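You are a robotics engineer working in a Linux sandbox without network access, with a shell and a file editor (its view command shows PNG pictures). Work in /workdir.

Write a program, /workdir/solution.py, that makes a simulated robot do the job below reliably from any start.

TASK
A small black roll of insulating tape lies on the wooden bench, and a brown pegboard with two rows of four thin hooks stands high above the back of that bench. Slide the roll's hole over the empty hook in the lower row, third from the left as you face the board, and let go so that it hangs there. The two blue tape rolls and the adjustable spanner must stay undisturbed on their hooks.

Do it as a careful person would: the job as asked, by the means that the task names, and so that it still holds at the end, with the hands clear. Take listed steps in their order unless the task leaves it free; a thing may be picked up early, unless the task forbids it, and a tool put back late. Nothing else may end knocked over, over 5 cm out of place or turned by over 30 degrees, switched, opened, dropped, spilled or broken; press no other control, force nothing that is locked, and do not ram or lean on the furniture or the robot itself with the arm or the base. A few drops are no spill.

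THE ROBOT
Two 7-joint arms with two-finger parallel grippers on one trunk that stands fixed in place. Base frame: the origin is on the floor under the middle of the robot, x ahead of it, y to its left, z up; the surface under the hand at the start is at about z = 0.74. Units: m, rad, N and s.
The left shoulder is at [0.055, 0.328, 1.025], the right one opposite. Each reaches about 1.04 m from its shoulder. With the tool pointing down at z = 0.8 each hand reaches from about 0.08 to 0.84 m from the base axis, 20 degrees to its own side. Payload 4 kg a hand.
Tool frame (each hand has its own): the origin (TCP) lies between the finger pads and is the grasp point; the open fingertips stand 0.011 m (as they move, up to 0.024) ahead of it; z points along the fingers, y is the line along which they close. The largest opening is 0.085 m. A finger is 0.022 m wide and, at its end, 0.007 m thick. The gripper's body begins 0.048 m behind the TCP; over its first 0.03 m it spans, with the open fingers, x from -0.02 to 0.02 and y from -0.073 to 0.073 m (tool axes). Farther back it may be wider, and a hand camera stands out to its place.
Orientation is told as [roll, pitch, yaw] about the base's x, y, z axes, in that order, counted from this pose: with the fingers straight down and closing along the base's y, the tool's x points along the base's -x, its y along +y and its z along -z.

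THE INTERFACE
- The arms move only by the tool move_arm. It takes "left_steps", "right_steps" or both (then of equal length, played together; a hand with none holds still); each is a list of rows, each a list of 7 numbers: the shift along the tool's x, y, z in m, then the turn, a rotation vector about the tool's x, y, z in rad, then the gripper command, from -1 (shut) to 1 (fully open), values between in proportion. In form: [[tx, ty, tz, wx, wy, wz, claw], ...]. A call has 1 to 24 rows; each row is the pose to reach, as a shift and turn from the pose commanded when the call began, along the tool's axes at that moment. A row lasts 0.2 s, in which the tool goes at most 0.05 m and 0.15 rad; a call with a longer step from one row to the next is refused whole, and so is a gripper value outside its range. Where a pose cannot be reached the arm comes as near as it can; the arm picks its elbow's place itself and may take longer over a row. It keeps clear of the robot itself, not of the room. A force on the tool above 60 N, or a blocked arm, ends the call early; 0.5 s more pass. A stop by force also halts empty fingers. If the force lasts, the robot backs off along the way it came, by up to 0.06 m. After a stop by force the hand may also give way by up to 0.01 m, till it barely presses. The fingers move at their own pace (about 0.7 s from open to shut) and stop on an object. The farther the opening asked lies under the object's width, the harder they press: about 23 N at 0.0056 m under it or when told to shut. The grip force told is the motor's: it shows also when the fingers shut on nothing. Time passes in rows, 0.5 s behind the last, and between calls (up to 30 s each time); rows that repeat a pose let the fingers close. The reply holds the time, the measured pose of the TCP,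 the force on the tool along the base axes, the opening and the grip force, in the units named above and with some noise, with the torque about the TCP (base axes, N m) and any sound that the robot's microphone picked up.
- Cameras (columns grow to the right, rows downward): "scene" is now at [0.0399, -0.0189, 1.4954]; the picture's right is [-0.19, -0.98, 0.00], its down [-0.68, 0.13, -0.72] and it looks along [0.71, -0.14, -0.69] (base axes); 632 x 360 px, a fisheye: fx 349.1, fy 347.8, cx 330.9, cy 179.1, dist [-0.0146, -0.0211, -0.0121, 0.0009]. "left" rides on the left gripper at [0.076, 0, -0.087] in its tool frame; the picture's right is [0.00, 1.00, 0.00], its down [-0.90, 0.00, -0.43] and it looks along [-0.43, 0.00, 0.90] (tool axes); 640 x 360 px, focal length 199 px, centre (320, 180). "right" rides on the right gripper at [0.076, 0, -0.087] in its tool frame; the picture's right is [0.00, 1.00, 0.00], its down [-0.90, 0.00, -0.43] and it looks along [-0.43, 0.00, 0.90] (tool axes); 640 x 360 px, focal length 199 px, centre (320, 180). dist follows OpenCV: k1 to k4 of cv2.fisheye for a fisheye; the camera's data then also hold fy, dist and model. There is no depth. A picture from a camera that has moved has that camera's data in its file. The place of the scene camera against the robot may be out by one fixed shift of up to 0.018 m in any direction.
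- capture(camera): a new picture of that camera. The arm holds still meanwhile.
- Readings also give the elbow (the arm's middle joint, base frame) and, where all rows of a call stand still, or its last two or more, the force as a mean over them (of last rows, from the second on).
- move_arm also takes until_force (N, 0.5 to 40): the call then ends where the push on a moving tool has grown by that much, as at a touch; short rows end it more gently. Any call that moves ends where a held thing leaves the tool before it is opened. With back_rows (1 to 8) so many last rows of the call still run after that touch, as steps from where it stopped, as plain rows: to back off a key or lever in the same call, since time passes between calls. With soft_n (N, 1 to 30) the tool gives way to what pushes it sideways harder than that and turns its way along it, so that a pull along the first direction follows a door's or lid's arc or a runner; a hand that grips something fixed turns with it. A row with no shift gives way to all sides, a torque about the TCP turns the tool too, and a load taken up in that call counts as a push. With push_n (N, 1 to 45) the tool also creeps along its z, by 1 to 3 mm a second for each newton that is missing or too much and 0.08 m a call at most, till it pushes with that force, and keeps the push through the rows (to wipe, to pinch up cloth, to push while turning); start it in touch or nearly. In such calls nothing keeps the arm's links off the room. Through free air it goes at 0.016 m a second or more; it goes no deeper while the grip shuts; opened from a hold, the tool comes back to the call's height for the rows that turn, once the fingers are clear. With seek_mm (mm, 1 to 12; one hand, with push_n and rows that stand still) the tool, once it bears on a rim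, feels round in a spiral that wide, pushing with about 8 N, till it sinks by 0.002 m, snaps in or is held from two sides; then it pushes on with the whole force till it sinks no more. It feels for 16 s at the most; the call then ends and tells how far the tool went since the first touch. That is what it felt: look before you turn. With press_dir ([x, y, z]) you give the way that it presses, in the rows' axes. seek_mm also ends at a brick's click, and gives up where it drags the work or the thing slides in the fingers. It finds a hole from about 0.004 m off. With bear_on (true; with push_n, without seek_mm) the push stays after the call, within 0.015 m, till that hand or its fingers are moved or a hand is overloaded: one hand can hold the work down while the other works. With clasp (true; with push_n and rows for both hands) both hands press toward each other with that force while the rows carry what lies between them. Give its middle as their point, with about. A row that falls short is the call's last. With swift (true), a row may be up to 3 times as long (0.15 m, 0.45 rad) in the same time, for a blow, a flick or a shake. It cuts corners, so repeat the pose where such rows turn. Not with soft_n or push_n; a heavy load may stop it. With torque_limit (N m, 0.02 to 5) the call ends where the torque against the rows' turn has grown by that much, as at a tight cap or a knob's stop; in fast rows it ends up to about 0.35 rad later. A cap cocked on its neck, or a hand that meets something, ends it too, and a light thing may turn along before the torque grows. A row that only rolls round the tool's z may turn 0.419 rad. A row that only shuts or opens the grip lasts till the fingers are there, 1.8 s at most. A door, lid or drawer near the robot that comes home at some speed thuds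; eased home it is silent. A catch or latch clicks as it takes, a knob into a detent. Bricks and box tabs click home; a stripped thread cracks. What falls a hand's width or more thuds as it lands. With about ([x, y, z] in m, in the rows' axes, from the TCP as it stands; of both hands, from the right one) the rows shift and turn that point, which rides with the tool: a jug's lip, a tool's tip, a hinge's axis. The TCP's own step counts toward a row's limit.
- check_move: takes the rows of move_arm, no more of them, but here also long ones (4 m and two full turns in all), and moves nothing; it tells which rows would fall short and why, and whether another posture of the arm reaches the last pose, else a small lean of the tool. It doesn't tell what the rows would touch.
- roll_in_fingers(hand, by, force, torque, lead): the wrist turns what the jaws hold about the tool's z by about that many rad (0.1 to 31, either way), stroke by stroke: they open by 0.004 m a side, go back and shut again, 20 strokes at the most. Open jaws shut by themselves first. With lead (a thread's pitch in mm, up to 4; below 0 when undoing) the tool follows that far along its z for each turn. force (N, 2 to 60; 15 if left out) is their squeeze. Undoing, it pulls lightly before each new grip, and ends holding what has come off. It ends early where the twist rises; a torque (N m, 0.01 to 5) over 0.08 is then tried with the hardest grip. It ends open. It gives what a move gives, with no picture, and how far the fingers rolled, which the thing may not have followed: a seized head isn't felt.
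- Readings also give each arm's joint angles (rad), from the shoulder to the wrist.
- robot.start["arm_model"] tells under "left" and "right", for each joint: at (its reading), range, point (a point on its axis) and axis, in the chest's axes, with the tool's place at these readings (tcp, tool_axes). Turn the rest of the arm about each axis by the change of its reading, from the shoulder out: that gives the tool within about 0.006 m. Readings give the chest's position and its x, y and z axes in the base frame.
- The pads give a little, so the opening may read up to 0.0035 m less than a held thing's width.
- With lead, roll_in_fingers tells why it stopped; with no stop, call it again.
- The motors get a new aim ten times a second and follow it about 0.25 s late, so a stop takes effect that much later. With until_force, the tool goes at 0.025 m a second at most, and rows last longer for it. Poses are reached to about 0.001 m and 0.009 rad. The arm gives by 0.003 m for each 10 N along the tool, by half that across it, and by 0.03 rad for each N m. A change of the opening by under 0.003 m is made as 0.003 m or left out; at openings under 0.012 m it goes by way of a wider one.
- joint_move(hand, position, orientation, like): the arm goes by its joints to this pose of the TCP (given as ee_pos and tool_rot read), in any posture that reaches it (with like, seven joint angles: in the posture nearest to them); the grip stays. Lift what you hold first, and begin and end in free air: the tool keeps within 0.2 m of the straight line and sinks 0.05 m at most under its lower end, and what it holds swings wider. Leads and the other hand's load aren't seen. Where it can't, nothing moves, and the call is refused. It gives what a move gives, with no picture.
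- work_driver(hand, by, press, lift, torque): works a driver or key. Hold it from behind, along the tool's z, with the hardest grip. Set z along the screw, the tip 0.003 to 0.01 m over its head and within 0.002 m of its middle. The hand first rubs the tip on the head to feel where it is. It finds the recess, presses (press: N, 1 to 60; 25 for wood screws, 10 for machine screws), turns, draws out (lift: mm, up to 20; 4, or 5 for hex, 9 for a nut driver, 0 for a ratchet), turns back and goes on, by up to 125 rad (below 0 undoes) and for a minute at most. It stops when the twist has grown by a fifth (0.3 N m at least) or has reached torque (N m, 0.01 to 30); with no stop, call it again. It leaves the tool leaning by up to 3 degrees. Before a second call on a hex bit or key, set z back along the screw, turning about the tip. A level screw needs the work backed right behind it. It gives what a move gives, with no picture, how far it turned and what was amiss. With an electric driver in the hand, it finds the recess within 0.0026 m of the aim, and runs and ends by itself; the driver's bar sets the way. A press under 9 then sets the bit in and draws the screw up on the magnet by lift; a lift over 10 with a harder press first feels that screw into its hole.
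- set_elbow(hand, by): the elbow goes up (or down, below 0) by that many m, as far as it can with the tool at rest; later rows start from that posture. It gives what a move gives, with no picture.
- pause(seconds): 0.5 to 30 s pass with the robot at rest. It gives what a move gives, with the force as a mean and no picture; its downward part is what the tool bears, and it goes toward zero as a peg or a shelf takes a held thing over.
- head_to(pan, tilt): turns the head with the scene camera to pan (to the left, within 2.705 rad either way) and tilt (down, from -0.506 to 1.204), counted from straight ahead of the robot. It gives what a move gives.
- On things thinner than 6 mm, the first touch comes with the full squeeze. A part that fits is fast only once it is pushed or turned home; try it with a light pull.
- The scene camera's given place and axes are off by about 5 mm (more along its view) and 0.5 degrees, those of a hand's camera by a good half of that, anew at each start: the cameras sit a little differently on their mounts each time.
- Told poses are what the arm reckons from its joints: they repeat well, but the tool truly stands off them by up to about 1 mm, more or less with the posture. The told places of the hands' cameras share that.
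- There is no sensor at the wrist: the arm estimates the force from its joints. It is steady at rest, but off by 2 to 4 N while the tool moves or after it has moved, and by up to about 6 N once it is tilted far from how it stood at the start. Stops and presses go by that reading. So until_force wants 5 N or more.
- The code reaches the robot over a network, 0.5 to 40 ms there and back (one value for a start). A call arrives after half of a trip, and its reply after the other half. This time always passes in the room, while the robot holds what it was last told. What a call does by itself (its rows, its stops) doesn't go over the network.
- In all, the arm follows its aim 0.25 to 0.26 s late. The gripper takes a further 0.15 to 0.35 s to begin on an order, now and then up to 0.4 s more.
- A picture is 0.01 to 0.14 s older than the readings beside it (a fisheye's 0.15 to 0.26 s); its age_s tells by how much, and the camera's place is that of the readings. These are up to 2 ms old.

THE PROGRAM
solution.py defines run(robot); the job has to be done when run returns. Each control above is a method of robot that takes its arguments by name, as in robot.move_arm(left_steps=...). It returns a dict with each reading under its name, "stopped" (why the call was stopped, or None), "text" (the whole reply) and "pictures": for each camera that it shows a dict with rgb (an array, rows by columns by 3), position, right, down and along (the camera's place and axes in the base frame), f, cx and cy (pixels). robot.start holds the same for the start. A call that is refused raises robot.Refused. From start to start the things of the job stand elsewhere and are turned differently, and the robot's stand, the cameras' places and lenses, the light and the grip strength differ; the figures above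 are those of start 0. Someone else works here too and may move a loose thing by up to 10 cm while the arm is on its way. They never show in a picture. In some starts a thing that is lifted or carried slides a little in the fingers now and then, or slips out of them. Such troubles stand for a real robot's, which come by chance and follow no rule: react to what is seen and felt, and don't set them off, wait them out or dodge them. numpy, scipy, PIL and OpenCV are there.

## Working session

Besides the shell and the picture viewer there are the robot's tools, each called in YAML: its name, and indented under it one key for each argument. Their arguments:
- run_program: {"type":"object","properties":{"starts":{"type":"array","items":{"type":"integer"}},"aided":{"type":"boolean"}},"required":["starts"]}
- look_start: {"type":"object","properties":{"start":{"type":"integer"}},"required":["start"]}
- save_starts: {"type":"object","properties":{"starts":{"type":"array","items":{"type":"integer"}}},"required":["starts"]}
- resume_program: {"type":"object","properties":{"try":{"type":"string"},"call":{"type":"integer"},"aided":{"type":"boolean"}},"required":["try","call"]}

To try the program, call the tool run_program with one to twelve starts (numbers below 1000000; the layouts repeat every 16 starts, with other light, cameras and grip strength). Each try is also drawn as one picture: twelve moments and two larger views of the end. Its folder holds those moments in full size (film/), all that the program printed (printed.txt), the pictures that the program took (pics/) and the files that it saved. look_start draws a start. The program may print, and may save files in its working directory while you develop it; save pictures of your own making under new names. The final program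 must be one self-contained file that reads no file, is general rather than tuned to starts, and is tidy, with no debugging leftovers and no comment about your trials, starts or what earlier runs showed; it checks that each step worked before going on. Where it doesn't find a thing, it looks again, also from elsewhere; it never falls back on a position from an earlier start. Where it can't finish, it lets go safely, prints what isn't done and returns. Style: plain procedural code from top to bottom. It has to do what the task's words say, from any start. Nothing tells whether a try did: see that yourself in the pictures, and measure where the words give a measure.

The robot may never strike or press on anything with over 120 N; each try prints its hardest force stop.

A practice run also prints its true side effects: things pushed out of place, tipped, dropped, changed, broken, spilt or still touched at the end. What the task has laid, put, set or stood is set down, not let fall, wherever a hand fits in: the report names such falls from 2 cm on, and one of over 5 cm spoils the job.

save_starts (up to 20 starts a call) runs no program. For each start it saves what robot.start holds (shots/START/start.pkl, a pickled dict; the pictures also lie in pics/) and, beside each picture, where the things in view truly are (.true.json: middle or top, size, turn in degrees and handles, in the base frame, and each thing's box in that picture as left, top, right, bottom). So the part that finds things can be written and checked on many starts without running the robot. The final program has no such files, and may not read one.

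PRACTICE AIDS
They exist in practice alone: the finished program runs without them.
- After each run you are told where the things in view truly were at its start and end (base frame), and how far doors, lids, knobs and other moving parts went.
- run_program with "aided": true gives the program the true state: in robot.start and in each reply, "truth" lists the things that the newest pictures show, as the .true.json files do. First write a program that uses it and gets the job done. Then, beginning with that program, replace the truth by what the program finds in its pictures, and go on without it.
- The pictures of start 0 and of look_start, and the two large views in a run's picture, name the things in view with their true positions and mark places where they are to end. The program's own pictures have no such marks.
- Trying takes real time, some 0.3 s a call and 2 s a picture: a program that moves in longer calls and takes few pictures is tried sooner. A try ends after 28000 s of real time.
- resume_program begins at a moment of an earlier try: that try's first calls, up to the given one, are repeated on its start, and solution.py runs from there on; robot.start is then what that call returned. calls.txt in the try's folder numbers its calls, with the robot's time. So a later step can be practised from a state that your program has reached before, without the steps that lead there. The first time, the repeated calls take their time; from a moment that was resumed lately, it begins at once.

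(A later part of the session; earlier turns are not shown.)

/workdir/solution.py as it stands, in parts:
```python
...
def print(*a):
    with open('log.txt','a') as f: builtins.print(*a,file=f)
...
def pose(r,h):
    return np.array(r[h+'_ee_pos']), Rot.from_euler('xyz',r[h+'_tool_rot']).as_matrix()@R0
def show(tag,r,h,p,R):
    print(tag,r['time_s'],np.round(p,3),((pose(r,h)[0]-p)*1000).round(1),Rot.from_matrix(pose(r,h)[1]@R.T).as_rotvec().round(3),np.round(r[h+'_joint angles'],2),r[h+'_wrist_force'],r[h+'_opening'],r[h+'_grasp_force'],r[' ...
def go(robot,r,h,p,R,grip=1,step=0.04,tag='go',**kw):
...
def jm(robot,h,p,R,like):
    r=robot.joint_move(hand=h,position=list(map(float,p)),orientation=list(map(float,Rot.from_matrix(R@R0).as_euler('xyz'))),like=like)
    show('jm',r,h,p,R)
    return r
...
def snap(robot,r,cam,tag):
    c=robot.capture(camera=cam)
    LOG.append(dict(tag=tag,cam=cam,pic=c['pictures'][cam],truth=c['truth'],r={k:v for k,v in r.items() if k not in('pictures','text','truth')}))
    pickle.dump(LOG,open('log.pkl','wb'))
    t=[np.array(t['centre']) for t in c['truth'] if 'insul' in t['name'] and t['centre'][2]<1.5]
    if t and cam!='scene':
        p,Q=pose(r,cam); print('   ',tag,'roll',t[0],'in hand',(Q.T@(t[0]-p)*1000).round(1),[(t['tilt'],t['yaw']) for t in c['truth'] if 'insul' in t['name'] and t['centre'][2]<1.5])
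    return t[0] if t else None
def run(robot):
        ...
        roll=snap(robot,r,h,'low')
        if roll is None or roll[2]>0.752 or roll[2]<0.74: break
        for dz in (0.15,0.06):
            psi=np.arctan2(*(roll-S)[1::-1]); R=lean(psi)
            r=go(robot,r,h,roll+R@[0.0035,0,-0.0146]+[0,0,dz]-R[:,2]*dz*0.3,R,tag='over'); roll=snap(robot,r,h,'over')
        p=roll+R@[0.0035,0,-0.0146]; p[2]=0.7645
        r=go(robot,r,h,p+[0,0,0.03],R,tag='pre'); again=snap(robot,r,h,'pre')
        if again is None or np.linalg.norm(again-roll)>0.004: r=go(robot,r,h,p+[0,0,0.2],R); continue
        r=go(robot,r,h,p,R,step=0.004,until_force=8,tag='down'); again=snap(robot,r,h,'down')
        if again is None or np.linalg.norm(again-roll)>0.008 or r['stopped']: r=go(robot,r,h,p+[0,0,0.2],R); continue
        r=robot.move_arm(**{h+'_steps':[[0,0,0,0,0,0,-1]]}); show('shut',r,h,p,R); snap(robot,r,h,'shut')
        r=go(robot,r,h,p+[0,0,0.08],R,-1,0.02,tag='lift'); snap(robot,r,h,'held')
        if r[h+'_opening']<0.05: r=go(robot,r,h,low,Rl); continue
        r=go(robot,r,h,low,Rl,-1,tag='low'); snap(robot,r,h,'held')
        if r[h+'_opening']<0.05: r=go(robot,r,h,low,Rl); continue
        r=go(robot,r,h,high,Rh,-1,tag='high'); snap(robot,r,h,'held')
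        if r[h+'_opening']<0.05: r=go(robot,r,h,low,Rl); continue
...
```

```bash
cd /workdir; cat > dev/main.py <<'EOF'
"""Pick the black tape roll off the bench and hang it on the lower row's third pegboard hook.

The roll is gripped across its outside by a leaning hand: held so, it faces the board when the
arm is stretched out to the hook, and the hand camera looks through its hole. Units: m, rad, N.
"""
from types import SimpleNamespace

import cv2
import numpy as np
from scipy.optimize import least_squares
from scipy.spatial.transform import Rotation

AHEAD, LEFT, UP = np.eye(3)
BENCH_Z = 0.74
ROLL_R, CORE_R, HOLE_R, ROLL_W = 0.031, 0.020, 0.017, 0.019
BLUE_R = 0.056

# The hook's wire, from the bend under its tip, with x toward the board.
WIRE_R = 0.0024
HOOK_TIP = np.array([-0.0085, 0, 0.0185])
HOOK_ROOT = np.array([0.045, 0, -0.002])
HOOK_STUB = np.array([0.0455, 0, 0.0185])
# Way of the roll's middle in the same axes: before the tip, over it, along the shank, at rest.
WAY_ON = np.array([[-0.05, 0, 0.013], [-0.027, 0, 0.013], [-0.012, 0, 0.009], [0.003, 0, 0.0085], [0.02, 0, -0.005]])
AT_REST = np.array([0.02, 0, WIRE_R - HOLE_R - 0.001])

SHOULDER = {"left": np.array([0.055, 0.328, 1.025]), "right": np.array([0.055, -0.328, 1.025])}
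TOOL_DOWN = np.diag([-1.0, 1.0, -1.0])
CAMERA_IN_TOOL = np.array([0.076, 0, -0.087])
HAND_LENGTH, WRIST_REACH = 0.31, 0.72
ELBOW_UP = [0.3, 0.2, 0, 1.8, 0, 0.7, 0]
LEAN = np.radians(25)
SEAT = np.array([-0.0005, 0, 0.0168])  # the gripped roll's middle in the tool frame
OPEN, AROUND_ROLL, SHUT = 1.0, 0.85, -1.0


class Unfinished(Exception):
    """The job cannot go on; the text says why."""


# ---------------------------------------------------------------- geometry

def unit(v):
    return np.asarray(v, float) / np.linalg.norm(v)


def heading(v):
    return np.arctan2(v[1], v[0])


def angle_between(a, b):
    return np.arccos(np.clip(unit(a) @ unit(b), -1, 1))


def plane_axes(normal):
    a = unit(np.cross(normal, LEFT if abs(normal[1]) < 0.8 else AHEAD))
    return a, np.cross(normal, a)


def plane_grid(centre, a, b, half, step):
    s = np.arange(-round(half / step), round(half / step) + 1) * step
    return centre + s[None, :, None] * a + s[:, None, None] * b


def box_grid(half, steps):
    lines = [np.arange(-round(h / s), round(h / s) + 1) * s for h, s in zip(half, steps)]
    return np.stack(np.meshgrid(*lines), -1).reshape(-1, 3)


def leaning(axis, toward, lean=LEAN):
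    """Tool axes whose fingers lean off the given axis, toward a direction, camera side first."""
    y = unit(np.cross(axis, toward))
    z = np.cos(lean) * axis + np.sin(lean) * np.cross(y, axis)
    return np.column_stack([np.cross(y, z), y, z])


# ---------------------------------------------------------------- pictures

def project(pic, points):
    d = points - pic["position"]
    x, y, z = d @ pic["right"], d @ pic["down"], d @ pic["along"]
    if pic.get("model") == "fisheye":
        r = np.maximum(np.hypot(x, y), 1e-9)
        t = np.arctan2(r, z)
        scale = np.where(t < 1.2, t * np.polyval([*pic["dist"][::-1], 1], t * t), 10) / r
    else:
        scale = 1 / np.maximum(z, 1e-3)
    return np.stack([pic["cx"] - 0.5 + pic["f"] * x * scale,
                     pic["cy"] - 0.5 + pic.get("fy", pic["f"]) * y * scale], -1)


def rays(pic, pixels):
    x = (pixels[:, 0] + 0.5 - pic["cx"]) / pic["f"]
    y = (pixels[:, 1] + 0.5 - pic["cy"]) / pic.get("fy", pic["f"])
    if pic.get("model") == "fisheye":
        r = t = np.maximum(np.hypot(x, y), 1e-9)
        for _ in range(8):
            t = r / np.polyval([*pic["dist"][::-1], 1], t * t)
        x, y = x * np.tan(t) / r, y * np.tan(t) / r
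    d = np.outer(x, pic["right"]) + np.outer(y, pic["down"]) + pic["along"]
    return d / np.linalg.norm(d, axis=1, keepdims=True)


def sample(pic, points, image=None):
    """The picture's values (or those of an image made from it) at a table of points in space."""
    image = pic["rgb"] if image is None else image
    return cv2.remap(image.astype(np.float32), project(pic, points).astype(np.float32), None, cv2.INTER_LINEAR)


def find_blue_rolls(pic):
    """Middles of the blue rings, lowest first; their size gives the distance."""
    red, green, blue = np.moveaxis(pic["rgb"].astype(float), -1, 0)
    mask = ((blue > 1.45 * red + 8) & (blue > 1.15 * green)).astype(np.uint8)
    _, labels, stats, _ = cv2.connectedComponentsWithStats(mask)
    found = []
    for label in np.flatnonzero(stats[:, cv2.CC_STAT_AREA] > 200)[1:]:
        pixels = np.argwhere(labels == label)[:, ::-1].astype(np.int32)
        outline = rays(pic, cv2.convexHull(pixels)[:, 0])
        middle = unit(np.linalg.lstsq(outline, np.ones(len(outline)), rcond=None)[0])
        outer = np.arccos(np.clip(outline @ middle, -1, 1))
        inner = np.percentile(np.arccos(np.clip(rays(pic, pixels) @ middle, -1, 1)), 2)
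        if outer.std() < 0.06 * outer.mean() and inner > 0.5 * outer.mean():
            found.append(pic["position"] + middle * BLUE_R / np.tan(outer.mean() + 0.3 / pic["f"]))
    return sorted(found, key=lambda p: p[2])


def find_hook_roughly(pic):
    """The hung things mark the board's columns, the lower blue roll the height of its lower row."""
    rolls = find_blue_rolls(pic)
    if len(rolls) != 2:
        return None
    middle, step = np.mean(rolls, 0), 0.003
    grid = plane_grid(middle + 0.02 * AHEAD, -LEFT, -UP, 0.7, step)
    red, green, blue = np.moveaxis(cv2.GaussianBlur(sample(pic, grid), (0, 0), 0.8), -1, 0)
    tint, hue = (red - blue) / (red + blue + 10), (green - blue) / np.maximum(red - blue, 1)
    between = np.linalg.norm(grid - middle, axis=-1) < 0.15
    brown = (tint > 0.72 * np.median(tint[between])) & (abs(hue - np.median(hue[between])) < 0.25)
    brown = cv2.morphologyEx(brown.astype(np.uint8), cv2.MORPH_OPEN, np.ones((3, 3), np.uint8))
    labels = cv2.connectedComponents(brown, connectivity=4)[1]
    board = labels == np.bincount(labels[between & (brown > 0)], minlength=1).argmax()
    left, width = np.flatnonzero(board.sum(0) * step > 0.1)[0], (board.sum(0) * step > 0.1).sum()
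    contours, tree = cv2.findContours(board.astype(np.uint8), cv2.RETR_CCOMP, cv2.CHAIN_APPROX_SIMPLE)
    for contour, links in zip(contours, tree[0]):
        u, _, w, h = cv2.boundingRect(contour)
        in_third_quarter = 0.5 < (u + w / 2 - left) / width < 0.75
        if links[3] >= 0 and h * step > 0.05 and in_third_quarter:
            return np.array([middle[0] - 0.025, grid[0, u + w // 2, 1], rolls[0][2] + 0.032])
    return None


def wire_map(pic, near):
    """High along thin grey lines on the brown board, about zero on its holes and shadows."""
    rgb = pic["rgb"].astype(np.float32)
    board = cv2.medianBlur(np.ascontiguousarray(pic["rgb"]), 31).astype(np.float32) + 1
    grey = np.clip(4 * (rgb[..., 2] - rgb[..., 0] * board[..., 2] / board[..., 0]) / board[..., 0], 0, 1)
    wire = WIRE_R * pic["f"] / np.linalg.norm(near - pic["position"])
    return cv2.GaussianBlur(grey, (0, 0), 0.5 * wire) - cv2.GaussianBlur(grey, (0, 0), 2 * wire)


def fit_hook(pics, guess, half, yaws):
    """Bend and axes of the bare hook that best fits all the pictures, or None."""
    wire = np.concatenate([np.linspace(0.95 * HOOK_TIP, np.zeros(3), 7),
                           np.linspace(0.15 * HOOK_ROOT, 0.85 * HOOK_ROOT, 5),
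                           HOOK_ROOT + np.outer(np.linspace(0.1, 0.95, 6), HOOK_STUB - HOOK_ROOT)])
    maps = [wire_map(pic, guess) for pic in pics]
    fits = []
    for yaw in yaws:
        axes, bend = Rotation.from_rotvec(yaw * UP).as_matrix(), guess
        for offsets in (box_grid(half, [0.005, 0.0025, 0.0025]), box_grid([0.004, 0.003, 0.003], [0.001, 0.0005, 0.0005])):
            points = (bend + offsets)[:, None] + wire @ axes.T
            scores = np.array([sample(pic, points, image).mean(1) for pic, image in zip(pics, maps)])
            best = scores.mean(0).argmax()
            bend = bend + offsets[best]
        fits.append((scores[:, best], bend, axes))
    scores, bend, axes = max(fits, key=lambda fit: fit[0].mean())
    return SimpleNamespace(bend=bend, axes=axes) if scores.mean() > 0.2 and scores.min() > 0.12 else None


def find_camera_shift(pics, arm):
    """The hand camera's mounting error, from where the fingertips show against the board."""
    warm = [pic["rgb"][..., 0].astype(np.float32) - pic["rgb"][..., 2] for pic in pics]
    board = np.clip(np.max([w / max(np.median(w[140:220, 220:420]), 1) for w in warm], 0), 0.25, 0.9)
    board = cv2.GaussianBlur(board, (0, 0), 1.2)
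    gap, points, signs = opening(arm) / 2, [], []
    for side in (-1, 1):
        for out in (-1, 1):
            points += [[0.009 + 0.001 * out, side * (gap + y), 0.011] for y in (0.002, 0.003, 0.004, 0.005)]
            points += [[x, side * (gap - 0.001 * out), 0.011] for x in (-0.008, -0.004, 0, 0.004)]
            signs += [out] * 8
    tcp, axes = pose(arm)
    shifts = box_grid([0.015] * 3, [0.001] * 3)
    score = sample(pics[-1], tcp + (np.array(points) - shifts[:, None]) @ axes.T, board) @ signs / len(signs)
    if score.max() < 0.12:
        return np.zeros(3)
    weight = np.clip(score - 0.9 * score.max(), 0, None)
    return weight @ shifts / weight.sum()


def find_ring(pic, centre, axis, half, step=0.002):
    """Middle of a black ring with a light core in a square of the given plane, or None."""
    n = round(0.04 / step)
    grid = plane_grid(centre, *plane_axes(axis), half + 0.04, step)
    light = np.log(sample(pic, grid)[..., :2].sum(-1) + 30)
    v, u = np.mgrid[-n:n + 1, -n:n + 1] * step
    radius, sector = np.hypot(u, v), np.floor(np.arctan2(v, u) / (np.pi / 4)) % 8
    bands = []
    for inner, outer in ((HOLE_R - 0.0005, CORE_R), (CORE_R + 0.0025, ROLL_R - 0.002), (ROLL_R + 0.003, 0.04)):
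        masks = [((radius > inner) & (radius < outer) & (sector == k)).astype(np.float32) for k in range(8)]
        bands.append(np.array([cv2.filter2D(light, -1, mask / mask.sum())[n:-n, n:-n] for mask in masks]))
    core, tape, around = bands
    score = np.minimum(np.sort(core - tape, 0)[1], np.sort(around - tape, 0)[4]) - tape.std(0)
    best = np.unravel_index(score.argmax(), score.shape)
    return grid[n:-n, n:-n][best] if score[best] > 0.12 else None


def ring_edges(pic, light, face, axis, radius, sign, reach):
    """Points on one edge of the black face; sign is +1 where it gets lighter outward."""
    a, b = plane_axes(axis)
    turn = np.linspace(0, 2 * np.pi, 72, endpoint=False)
    spokes = np.outer(np.cos(turn), a) + np.outer(np.sin(turn), b)
    radii = radius + np.linspace(-reach, reach, 41)
    profile = sample(pic, face + spokes[:, None] * radii[:, None], light)
    slope = sign * np.gradient(profile, axis=1)
    rise = sign * (profile[:, -1] - profile[:, 0]) / (profile[:, -1] + profile[:, 0] + 20)
    clear = (abs(slope.argmax(1) - 20) < 19) & (slope.max(1) > 0.3 * np.median(slope.max(1))) & (rise > 0.08)
    if sign > 0:
        clear &= spokes @ (pic["position"] - face) < ROLL_R  # elsewhere the roll's wall shows behind the edge
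    weight = np.clip(slope - 0.6 * slope.max(1, keepdims=True), 0, None) + 1e-9
    return (face + spokes * (weight @ radii / weight.sum(1))[:, None])[clear]


def measure_roll(pic, middle, axis, half):
    """The roll's middle and axis (pointing away from the camera) near the expected ones, or None."""
    face = find_ring(pic, middle - axis * ROLL_W / 2, axis, half)
    if face is None:
        return None
    light = cv2.GaussianBlur(pic["rgb"][..., :2].astype(np.float32).mean(2), (0, 0), 0.6)
    across, eye = np.array(plane_axes(axis)), pic["position"]
    x = np.r_[face, 0, 0, 0]  # the near face's middle, its tilt, and how far blur narrows the black

    def misfit(x, sight, radii, signs):
        normal = unit(axis + x[3:5] @ across)
        hits = eye + sight * ((x[:3] - eye) @ normal / (sight @ normal))[:, None]
        return np.r_[1000 * (np.linalg.norm(hits - x[:3], axis=1) - radii + signs * x[5]), x[3:5], 1000 * x[5]]

    for reach in (0.005, 0.003, 0.002):
        normal = unit(axis + x[3:5] @ across)
        inner = ring_edges(pic, light, x[:3], normal, CORE_R, -1, reach)
        outer = ring_edges(pic, light, x[:3], normal, ROLL_R, 1, reach)
        if len(inner) < 30:
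            return None
        signs = np.repeat([-1, 1], [len(inner), len(outer)])
        edges = (np.concatenate([inner, outer]) - eye, np.where(signs > 0, ROLL_R, CORE_R), signs)
        fit = least_squares(misfit, x, args=edges, loss="soft_l1", f_scale=0.2, max_nfev=15,
                            x_scale=[0.001, 0.001, 0.001, 0.05, 0.05, 0.001])
        x = fit.x
    if (abs(fit.fun[:-3]) < 0.6).sum() < 55:
        return None
    normal = unit(axis + x[3:5] @ across)
    return SimpleNamespace(middle=x[:3] + normal * ROLL_W / 2, axis=normal)


def tip_shows_in_front(pic, roll, hook):
    """Whether the hook's tip covers the roll's black face, as it does once it is through the hole."""
    a, b = plane_axes(roll.axis)
    turn = np.linspace(0, 2 * np.pi, 36)[:, None, None]
    face = roll.middle - roll.axis * ROLL_W / 2
    black = np.median(sample(pic, face + (CORE_R + ROLL_R) / 2 * (np.cos(turn) * a + np.sin(turn) * b)).mean(-1))
    tip = np.linspace(0.1, 1, 19)[:, None, None] * HOOK_TIP + np.linspace(-0.004, 0.004, 9)[:, None] * LEFT
    tip = hook.bend + tip @ hook.axes.T
    sight = tip - pic["position"]
    behind = pic["position"] + sight * ((face - pic["position"]) @ roll.axis / (sight @ roll.axis))[..., None]
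    on_black = abs(np.linalg.norm(behind - face, axis=-1) - (CORE_R + ROLL_R) / 2) < 0.003
    light = sample(pic, tip).mean(-1)[on_black]
    return len(light) > 8 and np.percentile(light, 80) > 1.3 * black + 8


def choose_grasp(pic, roll, shoulder):
    """Tool axes for the grasp that keep the fingers farthest from whatever is not bare wood."""
    grid = plane_grid(roll.middle, AHEAD, LEFT, 0.1, 0.002)
    offset = grid - roll.middle
    outside = np.linalg.norm(offset, axis=-1) > ROLL_R + 0.006
    colour = np.log(cv2.GaussianBlur(sample(pic, grid), (0, 0), 0.7) + 8)
    colour -= np.median(colour[outside & (colour[..., 0] > colour[..., 1])], 0)
    light = colour.mean(-1)
    edge = np.hypot(*np.gradient(light))
    clutter = outside & ((np.linalg.norm(colour - light[..., None], axis=-1) > 0.2) | (light < -0.8) | (edge > 0.09))
    options = []
    for turn in np.radians(np.arange(-90, 91, 7.5)):
        yaw = heading(roll.middle - shoulder) + turn
        toward = np.array([np.cos(yaw), np.sin(yaw), 0])
        axes = leaning(roll.axis, toward)
        if np.linalg.norm(roll.middle - axes @ (SEAT + [0, 0, HAND_LENGTH]) - shoulder) > WRIST_REACH:
            continue
        along, side = offset[clutter] @ toward, abs(offset[clutter] @ axes[:, 1])
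        from_finger = np.hypot(np.maximum(abs(along + 0.005) - 0.017, 0), np.maximum(abs(side - 0.041) - 0.008, 0))
        under_hand = (along < -0.02) & (side < 0.07)
        cost = np.exp(-from_finger / 0.006).sum() + 0.003 * under_hand.sum() + 3 * turn ** 2 + 200 * abs(axes[2, 1])
        options.append((cost, axes))
    return min(options, key=lambda option: option[0])[1] if options else None


# ---------------------------------------------------------------- the arm

def pose(arm):
    turn = Rotation.from_euler("xyz", arm.reading[arm.hand + "_tool_rot"]).as_matrix()
    return np.array(arm.reading[arm.hand + "_ee_pos"]), turn @ TOOL_DOWN


def opening(arm):
    return arm.reading[arm.hand + "_opening"]


def holds_roll(arm):
    return arm.grip == SHUT and abs(opening(arm) - 2 * ROLL_R) < 0.008


def look(arm):
    pic = arm.robot.capture(camera=arm.hand)["pictures"][arm.hand]
    return dict(pic, position=pic["position"] + pose(arm)[1] @ arm.camera_shift)


def look_with_head(robot, pan, tilt):
    robot.head_to(pan=pan, tilt=tilt)
    return robot.capture(camera="scene")["pictures"]["scene"]


def set_grip(arm, grip):
    arm.grip = grip
    arm.reading = arm.robot.move_arm(**{arm.hand + "_steps": [[0, 0, 0, 0, 0, 0, grip]]})


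def travel(arm, target, axes, step=0.04, until_force=None, settle=0):
    """Move the tool along a straight line; True if it got there without a stop."""
    guard = {"until_force": until_force} if until_force else {}
    for _ in range(4):
        tcp, now = pose(arm)
        move = np.r_[now.T @ (target - tcp), Rotation.from_matrix(now.T @ axes).as_rotvec()]
        n = int(max(np.linalg.norm(move[:3]) / step, np.linalg.norm(move[3:]) / 0.14)) + 1
        rows = [[*(move * min(i / n, 1)).tolist(), arm.grip] for i in range(1, n + settle + 1)]
        arm.reading = arm.robot.move_arm(**{arm.hand + "_steps": rows[:24]}, **guard)
        if arm.reading["stopped"] or n <= 24:
            break
    tcp, now = pose(arm)
    off = np.linalg.norm(target - tcp) > 0.007 or Rotation.from_matrix(now.T @ axes).magnitude() > 0.06
    return not (arm.reading["stopped"] or off)


def shift(arm, by, **how):
    tcp, axes = pose(arm)
    return travel(arm, tcp + by, axes, **how)


def joint_move(arm, target, axes):
    """Take the pose with the elbow up and the wrist unflipped, far from all joint limits."""
    orientation = Rotation.from_matrix(axes @ TOOL_DOWN).as_euler("xyz").tolist()
    try:
        arm.reading = arm.robot.joint_move(hand=arm.hand, position=target.tolist(), orientation=orientation, like=ELBOW_UP)
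    except arm.robot.Refused:
        return False
    return not arm.reading["stopped"]


def well_postured(arm):
    joints = arm.reading[arm.hand + "_joint angles"]
    return max(abs(joints[2]), abs(joints[4])) < 1.4


def go_low(arm):
    """To the way point over the front of the bench, hand down; from the board by way of the high one."""
    if pose(arm)[1][2, 2] > -0.2:
        travel(arm, *arm.high)
    if well_postured(arm) and travel(arm, *arm.low) and well_postured(arm):
        return True
    return joint_move(arm, *arm.low)


def go_high(arm):
    """From the low way point to the one in front of the board; the line stays clear of the bench's tools."""
    return travel(arm, *arm.high) and well_postured(arm) or joint_move(arm, *arm.high)


def make_arm(robot, hook_guess, roll):
    """The hook lies near the end of the reach, so its distance weighs most in choosing the hand."""
    hand = min(SHOULDER, key=lambda h: np.linalg.norm(hook_guess - SHOULDER[h]) + 0.06 * np.linalg.norm(roll - SHOULDER[h]))
    shoulder = SHOULDER[hand]
    outward = unit(hook_guess - shoulder)
    level = unit(outward * [1, 1, 0])
    return SimpleNamespace(robot=robot, hand=hand, shoulder=shoulder, outward=outward, reading=robot.start, grip=OPEN,
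                           camera_shift=np.zeros(3), picked_at=None,
                           low=(shoulder + 0.45 * level + 0.04 * UP, leaning(-UP, level)),
                           high=(shoulder + 0.66 * level + 0.3 * UP, leaning(outward, UP, 0)))


# ---------------------------------------------------------------- the steps

def locate_board(robot):
    for pan, tilt in ((0, 0.15), (0.15, 0.05), (-0.15, 0.25), (0.4, 0.15), (-0.4, 0.15)):
        guess = find_hook_roughly(look_with_head(robot, pan, tilt))
        if guess is not None:
            return guess
    raise Unfinished("the pegboard's third column was not found")


def locate_roll(robot, cameras):
    """Rough middle of the roll on the bench: by the given hand cameras, then by the head from several sides."""
    for view in (*cameras, (0, 0.9), (-0.5, 0.85), (0.5, 0.85), (0, 0.6), (0, 1.15)):
        pic = robot.capture(camera=view)["pictures"][view] if view in cameras else look_with_head(robot, *view)
        face = find_ring(pic, np.array([0.6, 0, BENCH_Z + ROLL_W]), UP, 0.65)
        if face is not None:
            return face - ROLL_W / 2 * UP
    return None


def view_hook(arm, place, distance, offsets):
    """Pictures of the place from several sides, with the hand turned as it will be for hanging."""
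    axes = leaning(AHEAD, arm.outward)
    pics = []
    for side, below in offsets:
        eye = place - distance * AHEAD + side * axes[:, 1] + below * np.cross(AHEAD, axes[:, 1])
        if not travel(arm, eye - axes @ CAMERA_IN_TOOL, axes, settle=2):
            raise Unfinished("the hand could not get to a view of the hook")
        pics.append(look(arm))
    return pics


def measure_hook(arm, guess):
    """Find the bare hook from a safe distance, then measure it from near."""
    for side, below in ((0.11, 0.03), (0.08, 0.0), (0.12, 0.07)):
        pics = view_hook(arm, guess, 0.24, ((side, below), (0, below + 0.04), (-side, below)))
        if arm.grip == OPEN and not arm.camera_shift.any():
            arm.camera_shift = find_camera_shift(pics, arm)
            pics = [dict(pic, position=pic["position"] + pose(arm)[1] @ arm.camera_shift) for pic in pics]
        hook = fit_hook(pics, guess, [0.055, 0.045, 0.035], [0])
        if hook:
            pics = view_hook(arm, hook.bend, 0.175, ((-0.08, below), (0, below + 0.05), (0.08, below)))
            hook = fit_hook(pics, hook.bend, [0.01] * 3, np.radians(np.arange(-12, 13, 2)))
        if hook:
            return hook
    raise Unfinished("no empty hook was found third in the lower row")


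def see_roll_on_bench(arm, pic, middle, axis, half):
    roll = measure_roll(pic, middle, axis, half)
    if roll and abs(roll.middle[2] - BENCH_Z - ROLL_W / 2) < 0.007 and angle_between(roll.axis, -UP) < 0.17:
        sight = roll.middle - pic["position"]  # flat on the bench, whose height fixes the distance
        roll.middle, roll.axis = roll.middle + sight * (BENCH_Z + ROLL_W / 2 - roll.middle[2]) / sight[2], -UP
    return roll


def see_roll_in_hand(arm):
    """The picture and the held roll's place in it; the roll is None if it is gone."""
    pic, (tcp, axes) = look(arm), pose(arm)
    if not holds_roll(arm):
        return pic, None
    for lean in (LEAN, LEAN + 0.4, LEAN - 0.4):
        roll = measure_roll(pic, tcp + axes @ SEAT, axes @ [-np.sin(lean), 0, np.cos(lean)], 0.024)
        if roll:
            return pic, roll
    return pic, None


def pick_roll(arm, middle):
    """Grip and lift the roll. It may be moved meanwhile, so it is looked at again at every stage."""
    set_grip(arm, AROUND_ROLL)
    axes = leaning(-UP, middle - arm.shoulder)
    if not travel(arm, middle - 0.22 * axes[:, 2], axes, settle=1):
        return False
    pic = look(arm)
    roll = see_roll_on_bench(arm, pic, middle, -UP, 0.04)
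    axes = choose_grasp(pic, roll, arm.shoulder) if roll else None
    if axes is None:
        return False
    for back, up, step, guard in ((0.08, 0.04, 0.03, None), (0, 0.03, 0.005, 8), (0, 0, 0.004, 8)):
        target = roll.middle - axes @ (SEAT + [0, 0, back]) + up * UP
        arrived = travel(arm, target, axes, step, guard, settle=1)
        seen = see_roll_on_bench(arm, look(arm), roll.middle, roll.axis, 0.02) if arrived else None
        if not seen or np.linalg.norm((seen.middle - roll.middle)[:2]) > (0.012 if back else 0.006):
            return False
        roll = seen
    set_grip(arm, SHUT)
    arm.picked_at = pose(arm)
    if not holds_roll(arm):
        return False
    shift(arm, 0.1 * UP, step=0.025)
    _, held = see_roll_in_hand(arm)
    if not held:
        return False
    tcp, axes = pose(arm)
    return np.linalg.norm(held.middle - tcp - axes @ SEAT) < 0.012 and abs(angle_between(held.axis, axes[:, 2]) - LEAN) < 0.3


def leave_bench(arm):
    """Set down whatever the fingers hold where it was picked, and go back up with them open."""
    if arm.grip == SHUT and opening(arm) > 0.01:
        tcp, axes = arm.picked_at
        if np.linalg.norm(pose(arm)[0] - tcp) > 0.12:
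            go_low(arm)
            travel(arm, tcp + 0.1 * UP, axes)
        travel(arm, tcp - 0.002 * UP, axes, 0.004, until_force=6)
    set_grip(arm, AROUND_ROLL)
    height = pose(arm)[0][2] - BENCH_Z
    if height < 0.12:
        shift(arm, (0.13 - height) * UP, step=0.025)
    go_low(arm)


def place_roll(arm, roll, hook, place, **how):
    """Move the held roll's middle to a place given in the hook's axes, with its hole along the hook."""
    tcp, axes = pose(arm)
    seat, axis = axes.T @ (roll.middle - tcp), axes.T @ roll.axis
    lean = np.clip(np.arctan2(-axis[0], axis[2]), LEAN - 0.12, LEAN + 0.22)
    axes = leaning(hook.axes[:, 0], arm.outward, lean)
    return travel(arm, hook.bend + hook.axes @ place - axes @ seat, axes, **how)


def thread_roll(arm, hook):
    """Slide the roll on in short guarded moves, measuring before each how it sits in the fingers."""
    _, roll = see_roll_in_hand(arm)
    if not roll or not place_roll(arm, roll, hook, WAY_ON[0]):
        return False
    stage, touches = 1, 0
    while stage < len(WAY_ON) and touches < 3:
        _, roll = see_roll_in_hand(arm)
        if not roll:
            return False
        if place_roll(arm, roll, hook, WAY_ON[stage], step=0.003, until_force=7):
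            stage += 1
        else:
            touches += 1
    _, roll = see_roll_in_hand(arm)
    if roll and stage == len(WAY_ON):
        place_roll(arm, roll, hook, AT_REST - 0.001 * UP, step=0.0015, until_force=6)
        pic, roll = see_roll_in_hand(arm)
        if roll and rests_on_hook(pic, roll, hook):
            return True
    for place in WAY_ON[:stage][::-1]:
        _, roll = see_roll_in_hand(arm)
        if roll:
            place_roll(arm, roll, hook, place, step=0.003, until_force=10)
    return False


def rests_on_hook(pic, roll, hook):
    x, y, z = hook.axes.T @ (roll.middle - hook.bend)
    return 0 < x < HOOK_ROOT[0] and abs(y) < 0.008 and abs(z - AT_REST[2]) < 0.008 and tip_shows_in_front(pic, roll, hook)


def let_go(arm):
    set_grip(arm, OPEN)
    shift(arm, -0.07 * AHEAD, step=0.01)


def roll_hangs(arm, hook):
    """Look from two sides whether the roll hangs on the hook by itself."""
    middle = hook.bend + hook.axes @ AT_REST
    arm.reading = arm.robot.pause(seconds=1)
    for offset in ((0, -0.02), (0.03, 0)):
        pic = view_hook(arm, middle, 0.2, [offset])[0]
        roll = measure_roll(pic, middle, hook.axes[:, 0], 0.02)
        if roll and rests_on_hook(pic, roll, hook):
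            return True
    return False


def hang_roll(arm, hook):
    """Carry the roll up and hang it; True once it is seen hanging with the hand away."""
    if not (go_low(arm) and holds_roll(arm) and go_high(arm) and holds_roll(arm)):
        return False
    for retry in range(3):
        if retry:
            hook = measure_hook(arm, hook.bend)
        if thread_roll(arm, hook) or not holds_roll(arm):
            let_go(arm)
            return roll_hangs(arm, hook)
    return False


def run(robot):
    arm = None
    try:
        guess = locate_board(robot)
        roll = locate_roll(robot, ("right", "left"))
        if roll is None:
            raise Unfinished("the black roll was not found on the bench")
        arm = make_arm(robot, guess, roll)
        if not (joint_move(arm, *arm.low) and go_high(arm)):
            raise Unfinished("the arm could not get to the board")
        hook = measure_hook(arm, guess)
        go_low(arm)
        for _ in range(8):
            roll = locate_roll(robot, (arm.hand,))
            if roll is None:
                raise Unfinished("the black roll is no longer to be seen on the bench")
            if pick_roll(arm, roll) and hang_roll(arm, hook):
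                travel(arm, *arm.high)
                print("Done: the roll hangs on the third hook of the lower row.")
                return
            leave_bench(arm)
        raise Unfinished("every attempt to pick and hang it failed")
    except (Unfinished, robot.Refused) as reason:
        if arm and arm.grip == SHUT:
            leave_bench(arm)
        print(f"Not done: the roll does not hang on its hook; {reason}.")
EOF
cat > dev/wrap.py <<'EOF'


# ======== development logging (not part of the final program) ========
import functools as _ft, time as _t
np.set_printoptions(precision=4, suppress=True, linewidth=200)
def _log(*a):
    with open("log.txt", "a") as f: print(*a, file=f)
def _s(v):
    if isinstance(v, SimpleNamespace): return {k: _s(x) for k, x in vars(v).items()}
    if isinstance(v, tuple): return [_s(x) for x in v if not isinstance(x, dict)]
    if isinstance(v, np.ndarray) and v.ndim == 2: return "z" + str(v[:, 2].round(3)) + " x" + str(v[:, 0].round(3))
    return str(v)
def _wrap(name):
    f = globals()[name]
    @_ft.wraps(f)
    def g(*a, **k):
        t = _t.process_time(); r = f(*a, **k); t = _t.process_time() - t
        extra = ""
        if name in ("travel", "joint_move", "set_grip"):
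            arm = a[0]; R = arm.reading; h = arm.hand
            extra = f"t={R['time_s']} p={pose(arm)[0]} " + (f"err={((pose(arm)[0]-a[1])*1000).round(1)} " if name != "set_grip" else "") + f"q={np.round(R[h+'_joint angles'],2)} F={R[h+'_wrist_force']} o={R[h+'_opening']} {str(R['stopped'])[:90]} " + " ".join(l for l in R['text'].split('\n') if 'sound' in l or 'hear' in l)
        if name == "see_roll_in_hand" and r[1]:
            tcp, ax = pose(a[0]); extra = f"seat={(ax.T@(r[1].middle-tcp)*1000).round(1)} axis={(ax.T@r[1].axis).round(3)}"
        _log(name, _s(r), extra, f"cpu={t:.2f}" if t > 0.3 else "")
        return r
    globals()[name] = g
for _n in "travel joint_move set_grip find_hook_roughly fit_hook find_camera_shift locate_roll see_roll_on_bench see_roll_in_hand choose_grasp pick_roll thread_roll tip_shows_in_front rests_on_hook roll_hangs leave_bench".split():
    _wrap(_n)
EOF
cat dev/main.py dev/wrap.py > solution.py; python3 -c "import solution"
```

```text
(no output)
```

run_program:
  starts: [0,2,8]

```text
start 0: the program ran to its end; ended at 107 s after 83 calls; force stops 0; side effects: none; picture: runs/010_start0/film.png
truly, at the start (base frame, m): insulating tape middle [0.468, -0.071, 0.749], turned 165.0 degrees; bottom third pegboard hook top [0.964, -0.014, 1.426], turned -90.0 degrees; masking tape middle [0.974, -0.014, 1.542], turned 80.0 degrees; masking tape middle [0.974, 0.214, 1.389], turned 79.0 degrees; adjustable spanner middle [0.984, -0.27, 1.328], turned -175.0 degrees; ground jumper middle [0.434, -0.341, 0.748], turned -92.0 degrees; ground jumper middle [0.434, -0.294, 0.748], turned -89.0 degrees; battery pack middle [0.54, 0.33, 0.773], turned -84.0 degrees; ground jumper middle [0.434, -0.247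, 0.748], turned -88.0 degrees; ground jumper middle [0.434, -0.2, 0.748], turned -93.0 degrees; battery pack middle [0.55, 0.215, 0.773], turned -97.0 degrees; spanner middle [0.534, -0.39, 0.744], turned 8.0 degrees
truly, at the end (base frame, m): insulating tape middle [0.968, -0.014, 1.409], turned -91.0 degrees; bottom third pegboard hook top [0.964, -0.014, 1.426], turned -90.0 degrees; masking tape middle [0.974, -0.014, 1.542], turned 80.0 degrees; masking tape middle [0.974, 0.214, 1.389], turned 79.0 degrees; adjustable spanner middle [0.984, -0.27, 1.328], turned -175.0 degrees; lug crimper lever middle [0.796, -0.129, 1.076], turned to -0.0 degrees (shut 0.0, open 70.0); lug crimper ram middle [0.8, -0.06, 0.97], slid to -0.0 (shut 0.0, open 0.057); battery pack middle [0.54, 0.33, 0.773], turned -84.0 degrees; insulating tape middle [0.979, -0.268, 1.561], turned 80.0 degrees; battery pack middle [0.55, 0.215, 0.773], turned -97.0 degrees
truly, parts that move: lug crimper lever turns from 0 (shut) to 70 (open) degrees: -0 at the start, -0 to -0 on the way, -0 at the end; lug crimper ram slides from 0 (shut) to 57 (open) mm: -0 at the start, -0 to -0 on the way, -0 at the end; cordless screwdriver trigger slides from 0 (shut) to 4 (open) mm: -0 at the start, -0 to -0 on the way, -0 at the end; cordless screwdriver direction switch turns from 0 (shut) to 50 (open) degrees: -0 at the start, -0 to -0 on the way, -0 at the end
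Done: the roll hangs on the third hook of the lower row.

start 2: the program ran to its end; ended at 69 s after 53 calls; force stops 0; side effects: none; picture: runs/010_start2/film.png
truly, at the start (base frame, m): insulating tape middle [0.501, 0.011, 0.749], turned 25.0 degrees; bottom third pegboard hook top [0.964, 0.036, 1.426], turned -90.0 degrees; masking tape middle [0.974, 0.036, 1.542], turned 80.0 degrees; masking tape middle [0.974, 0.264, 1.389], turned 79.0 degrees; adjustable spanner middle [0.984, -0.22, 1.328], turned -175.0 degrees; battery pack middle [0.54, 0.38, 0.773], turned -84.0 degrees; battery pack middle [0.55, 0.265, 0.773], turned -97.0 degrees; ground jumper middle [0.504, -0.291, 0.748], turned -92.0 degrees; ground jumper middle [0.504, -0.244, 0.748], turned -89.0 degrees; ground jumper middle [0.504, -0.197, 0.748], turned -88.0 degrees; ground jumper middle [0.504, -0.15, 0.748], turned -93.0 degrees
truly, at the end (base frame, m): insulating tape middle [0.968, 0.035, 1.409], turned 89.0 degrees; bottom third pegboard hook top [0.964, 0.036, 1.426], turned -90.0 degrees; masking tape middle [0.974, 0.036, 1.542], turned 80.0 degrees; masking tape middle [0.974, 0.264, 1.389], turned 79.0 degrees; adjustable spanner middle [0.984, -0.22, 1.328], turned -175.0 degrees; lug crimper lever middle [0.796, -0.079, 1.076], turned to -0.0 degrees (shut 0.0, open 70.0); lug crimper ram middle [0.8, -0.01, 0.97], slid to -0.0 (shut 0.0, open 0.057); ground jumper middle [0.504, -0.291, 0.748], turned -92.0 degrees; ground jumper middle [0.504, -0.244, 0.748], turned -89.0 degrees; ground jumper middle [0.504, -0.197, 0.748], turned -88.0 degrees; ground jumper middle [0.504, -0.15, 0.748], turned -93.0 degrees
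truly, parts that move: cordless screwdriver trigger slides from 0 (shut) to 4 (open) mm: -0 at the start, -0 to -0 on the way, -0 at the end; lug crimper ram slides from 0 (shut) to 57 (open) mm: -0 at the start, -0 to -0 on the way, -0 at the end; lug crimper lever turns from 0 (shut) to 70 (open) degrees: -0 at the start, -0 to -0 on the way, -0 at the end; cordless screwdriver direction switch turns from 0 (shut) to 50 (open) degrees: -0 at the start, -0 to -0 on the way, -0 at the end
Done: the roll hangs on the third hook of the lower row.

start 8: the program ran to its end; ended at 83 s after 64 calls; force stops 0; side effects: none; picture: runs/010_start8/film.png
truly, at the start (base frame, m): insulating tape middle [0.56, -0.095, 0.749], turned -43.0 degrees; bottom third pegboard hook top [0.964, 0.036, 1.426], turned -90.0 degrees; masking tape middle [0.974, 0.036, 1.542], turned 80.0 degrees; masking tape middle [0.974, 0.264, 1.389], turned 79.0 degrees; adjustable spanner middle [0.984, -0.22, 1.328], turned -175.0 degrees; battery pack middle [0.54, 0.38, 0.773], turned -84.0 degrees; battery pack middle [0.55, 0.265, 0.773], turned -97.0 degrees; ground jumper middle [0.57, -0.323, 0.748], turned -92.0 degrees; ground jumper middle [0.57, -0.276, 0.748], turned -89.0 degrees; ground jumper middle [0.57, -0.229, 0.748], turned -88.0 degrees
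truly, at the end (base frame, m): insulating tape middle [0.968, 0.036, 1.409], turned -87.0 degrees; bottom third pegboard hook top [0.964, 0.036, 1.426], turned -90.0 degrees; masking tape middle [0.974, 0.036, 1.542], turned 80.0 degrees; masking tape middle [0.974, 0.264, 1.389], turned 79.0 degrees; adjustable spanner middle [0.984, -0.22, 1.328], turned -175.0 degrees; lug crimper lever middle [0.796, -0.079, 1.076], turned to -0.0 degrees (shut 0.0, open 70.0); lug crimper ram middle [0.8, -0.01, 0.97], slid to -0.0 (shut 0.0, open 0.057); ground jumper middle [0.57, -0.323, 0.748], turned -92.0 degrees; ground jumper middle [0.57, -0.276, 0.748], turned -89.0 degrees; ground jumper middle [0.57, -0.229, 0.748], turned -88.0 degrees
truly, parts that move: cordless screwdriver trigger slides from 0 (shut) to 4 (open) mm: -0 at the start, -0 to -0 on the way, -0 at the end; lug crimper ram slides from 0 (shut) to 57 (open) mm: -0 at the start, -0 to -0 on the way, -0 at the end; lug crimper lever turns from 0 (shut) to 70 (open) degrees: -0 at the start, -0 to -0 on the way, -0 at the end; cordless screwdriver direction switch turns from 0 (shut) to 50 (open) degrees: -0 at the start, -0 to -0 on the way, -0 at the end
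Done: the roll hangs on the third hook of the lower row.
```

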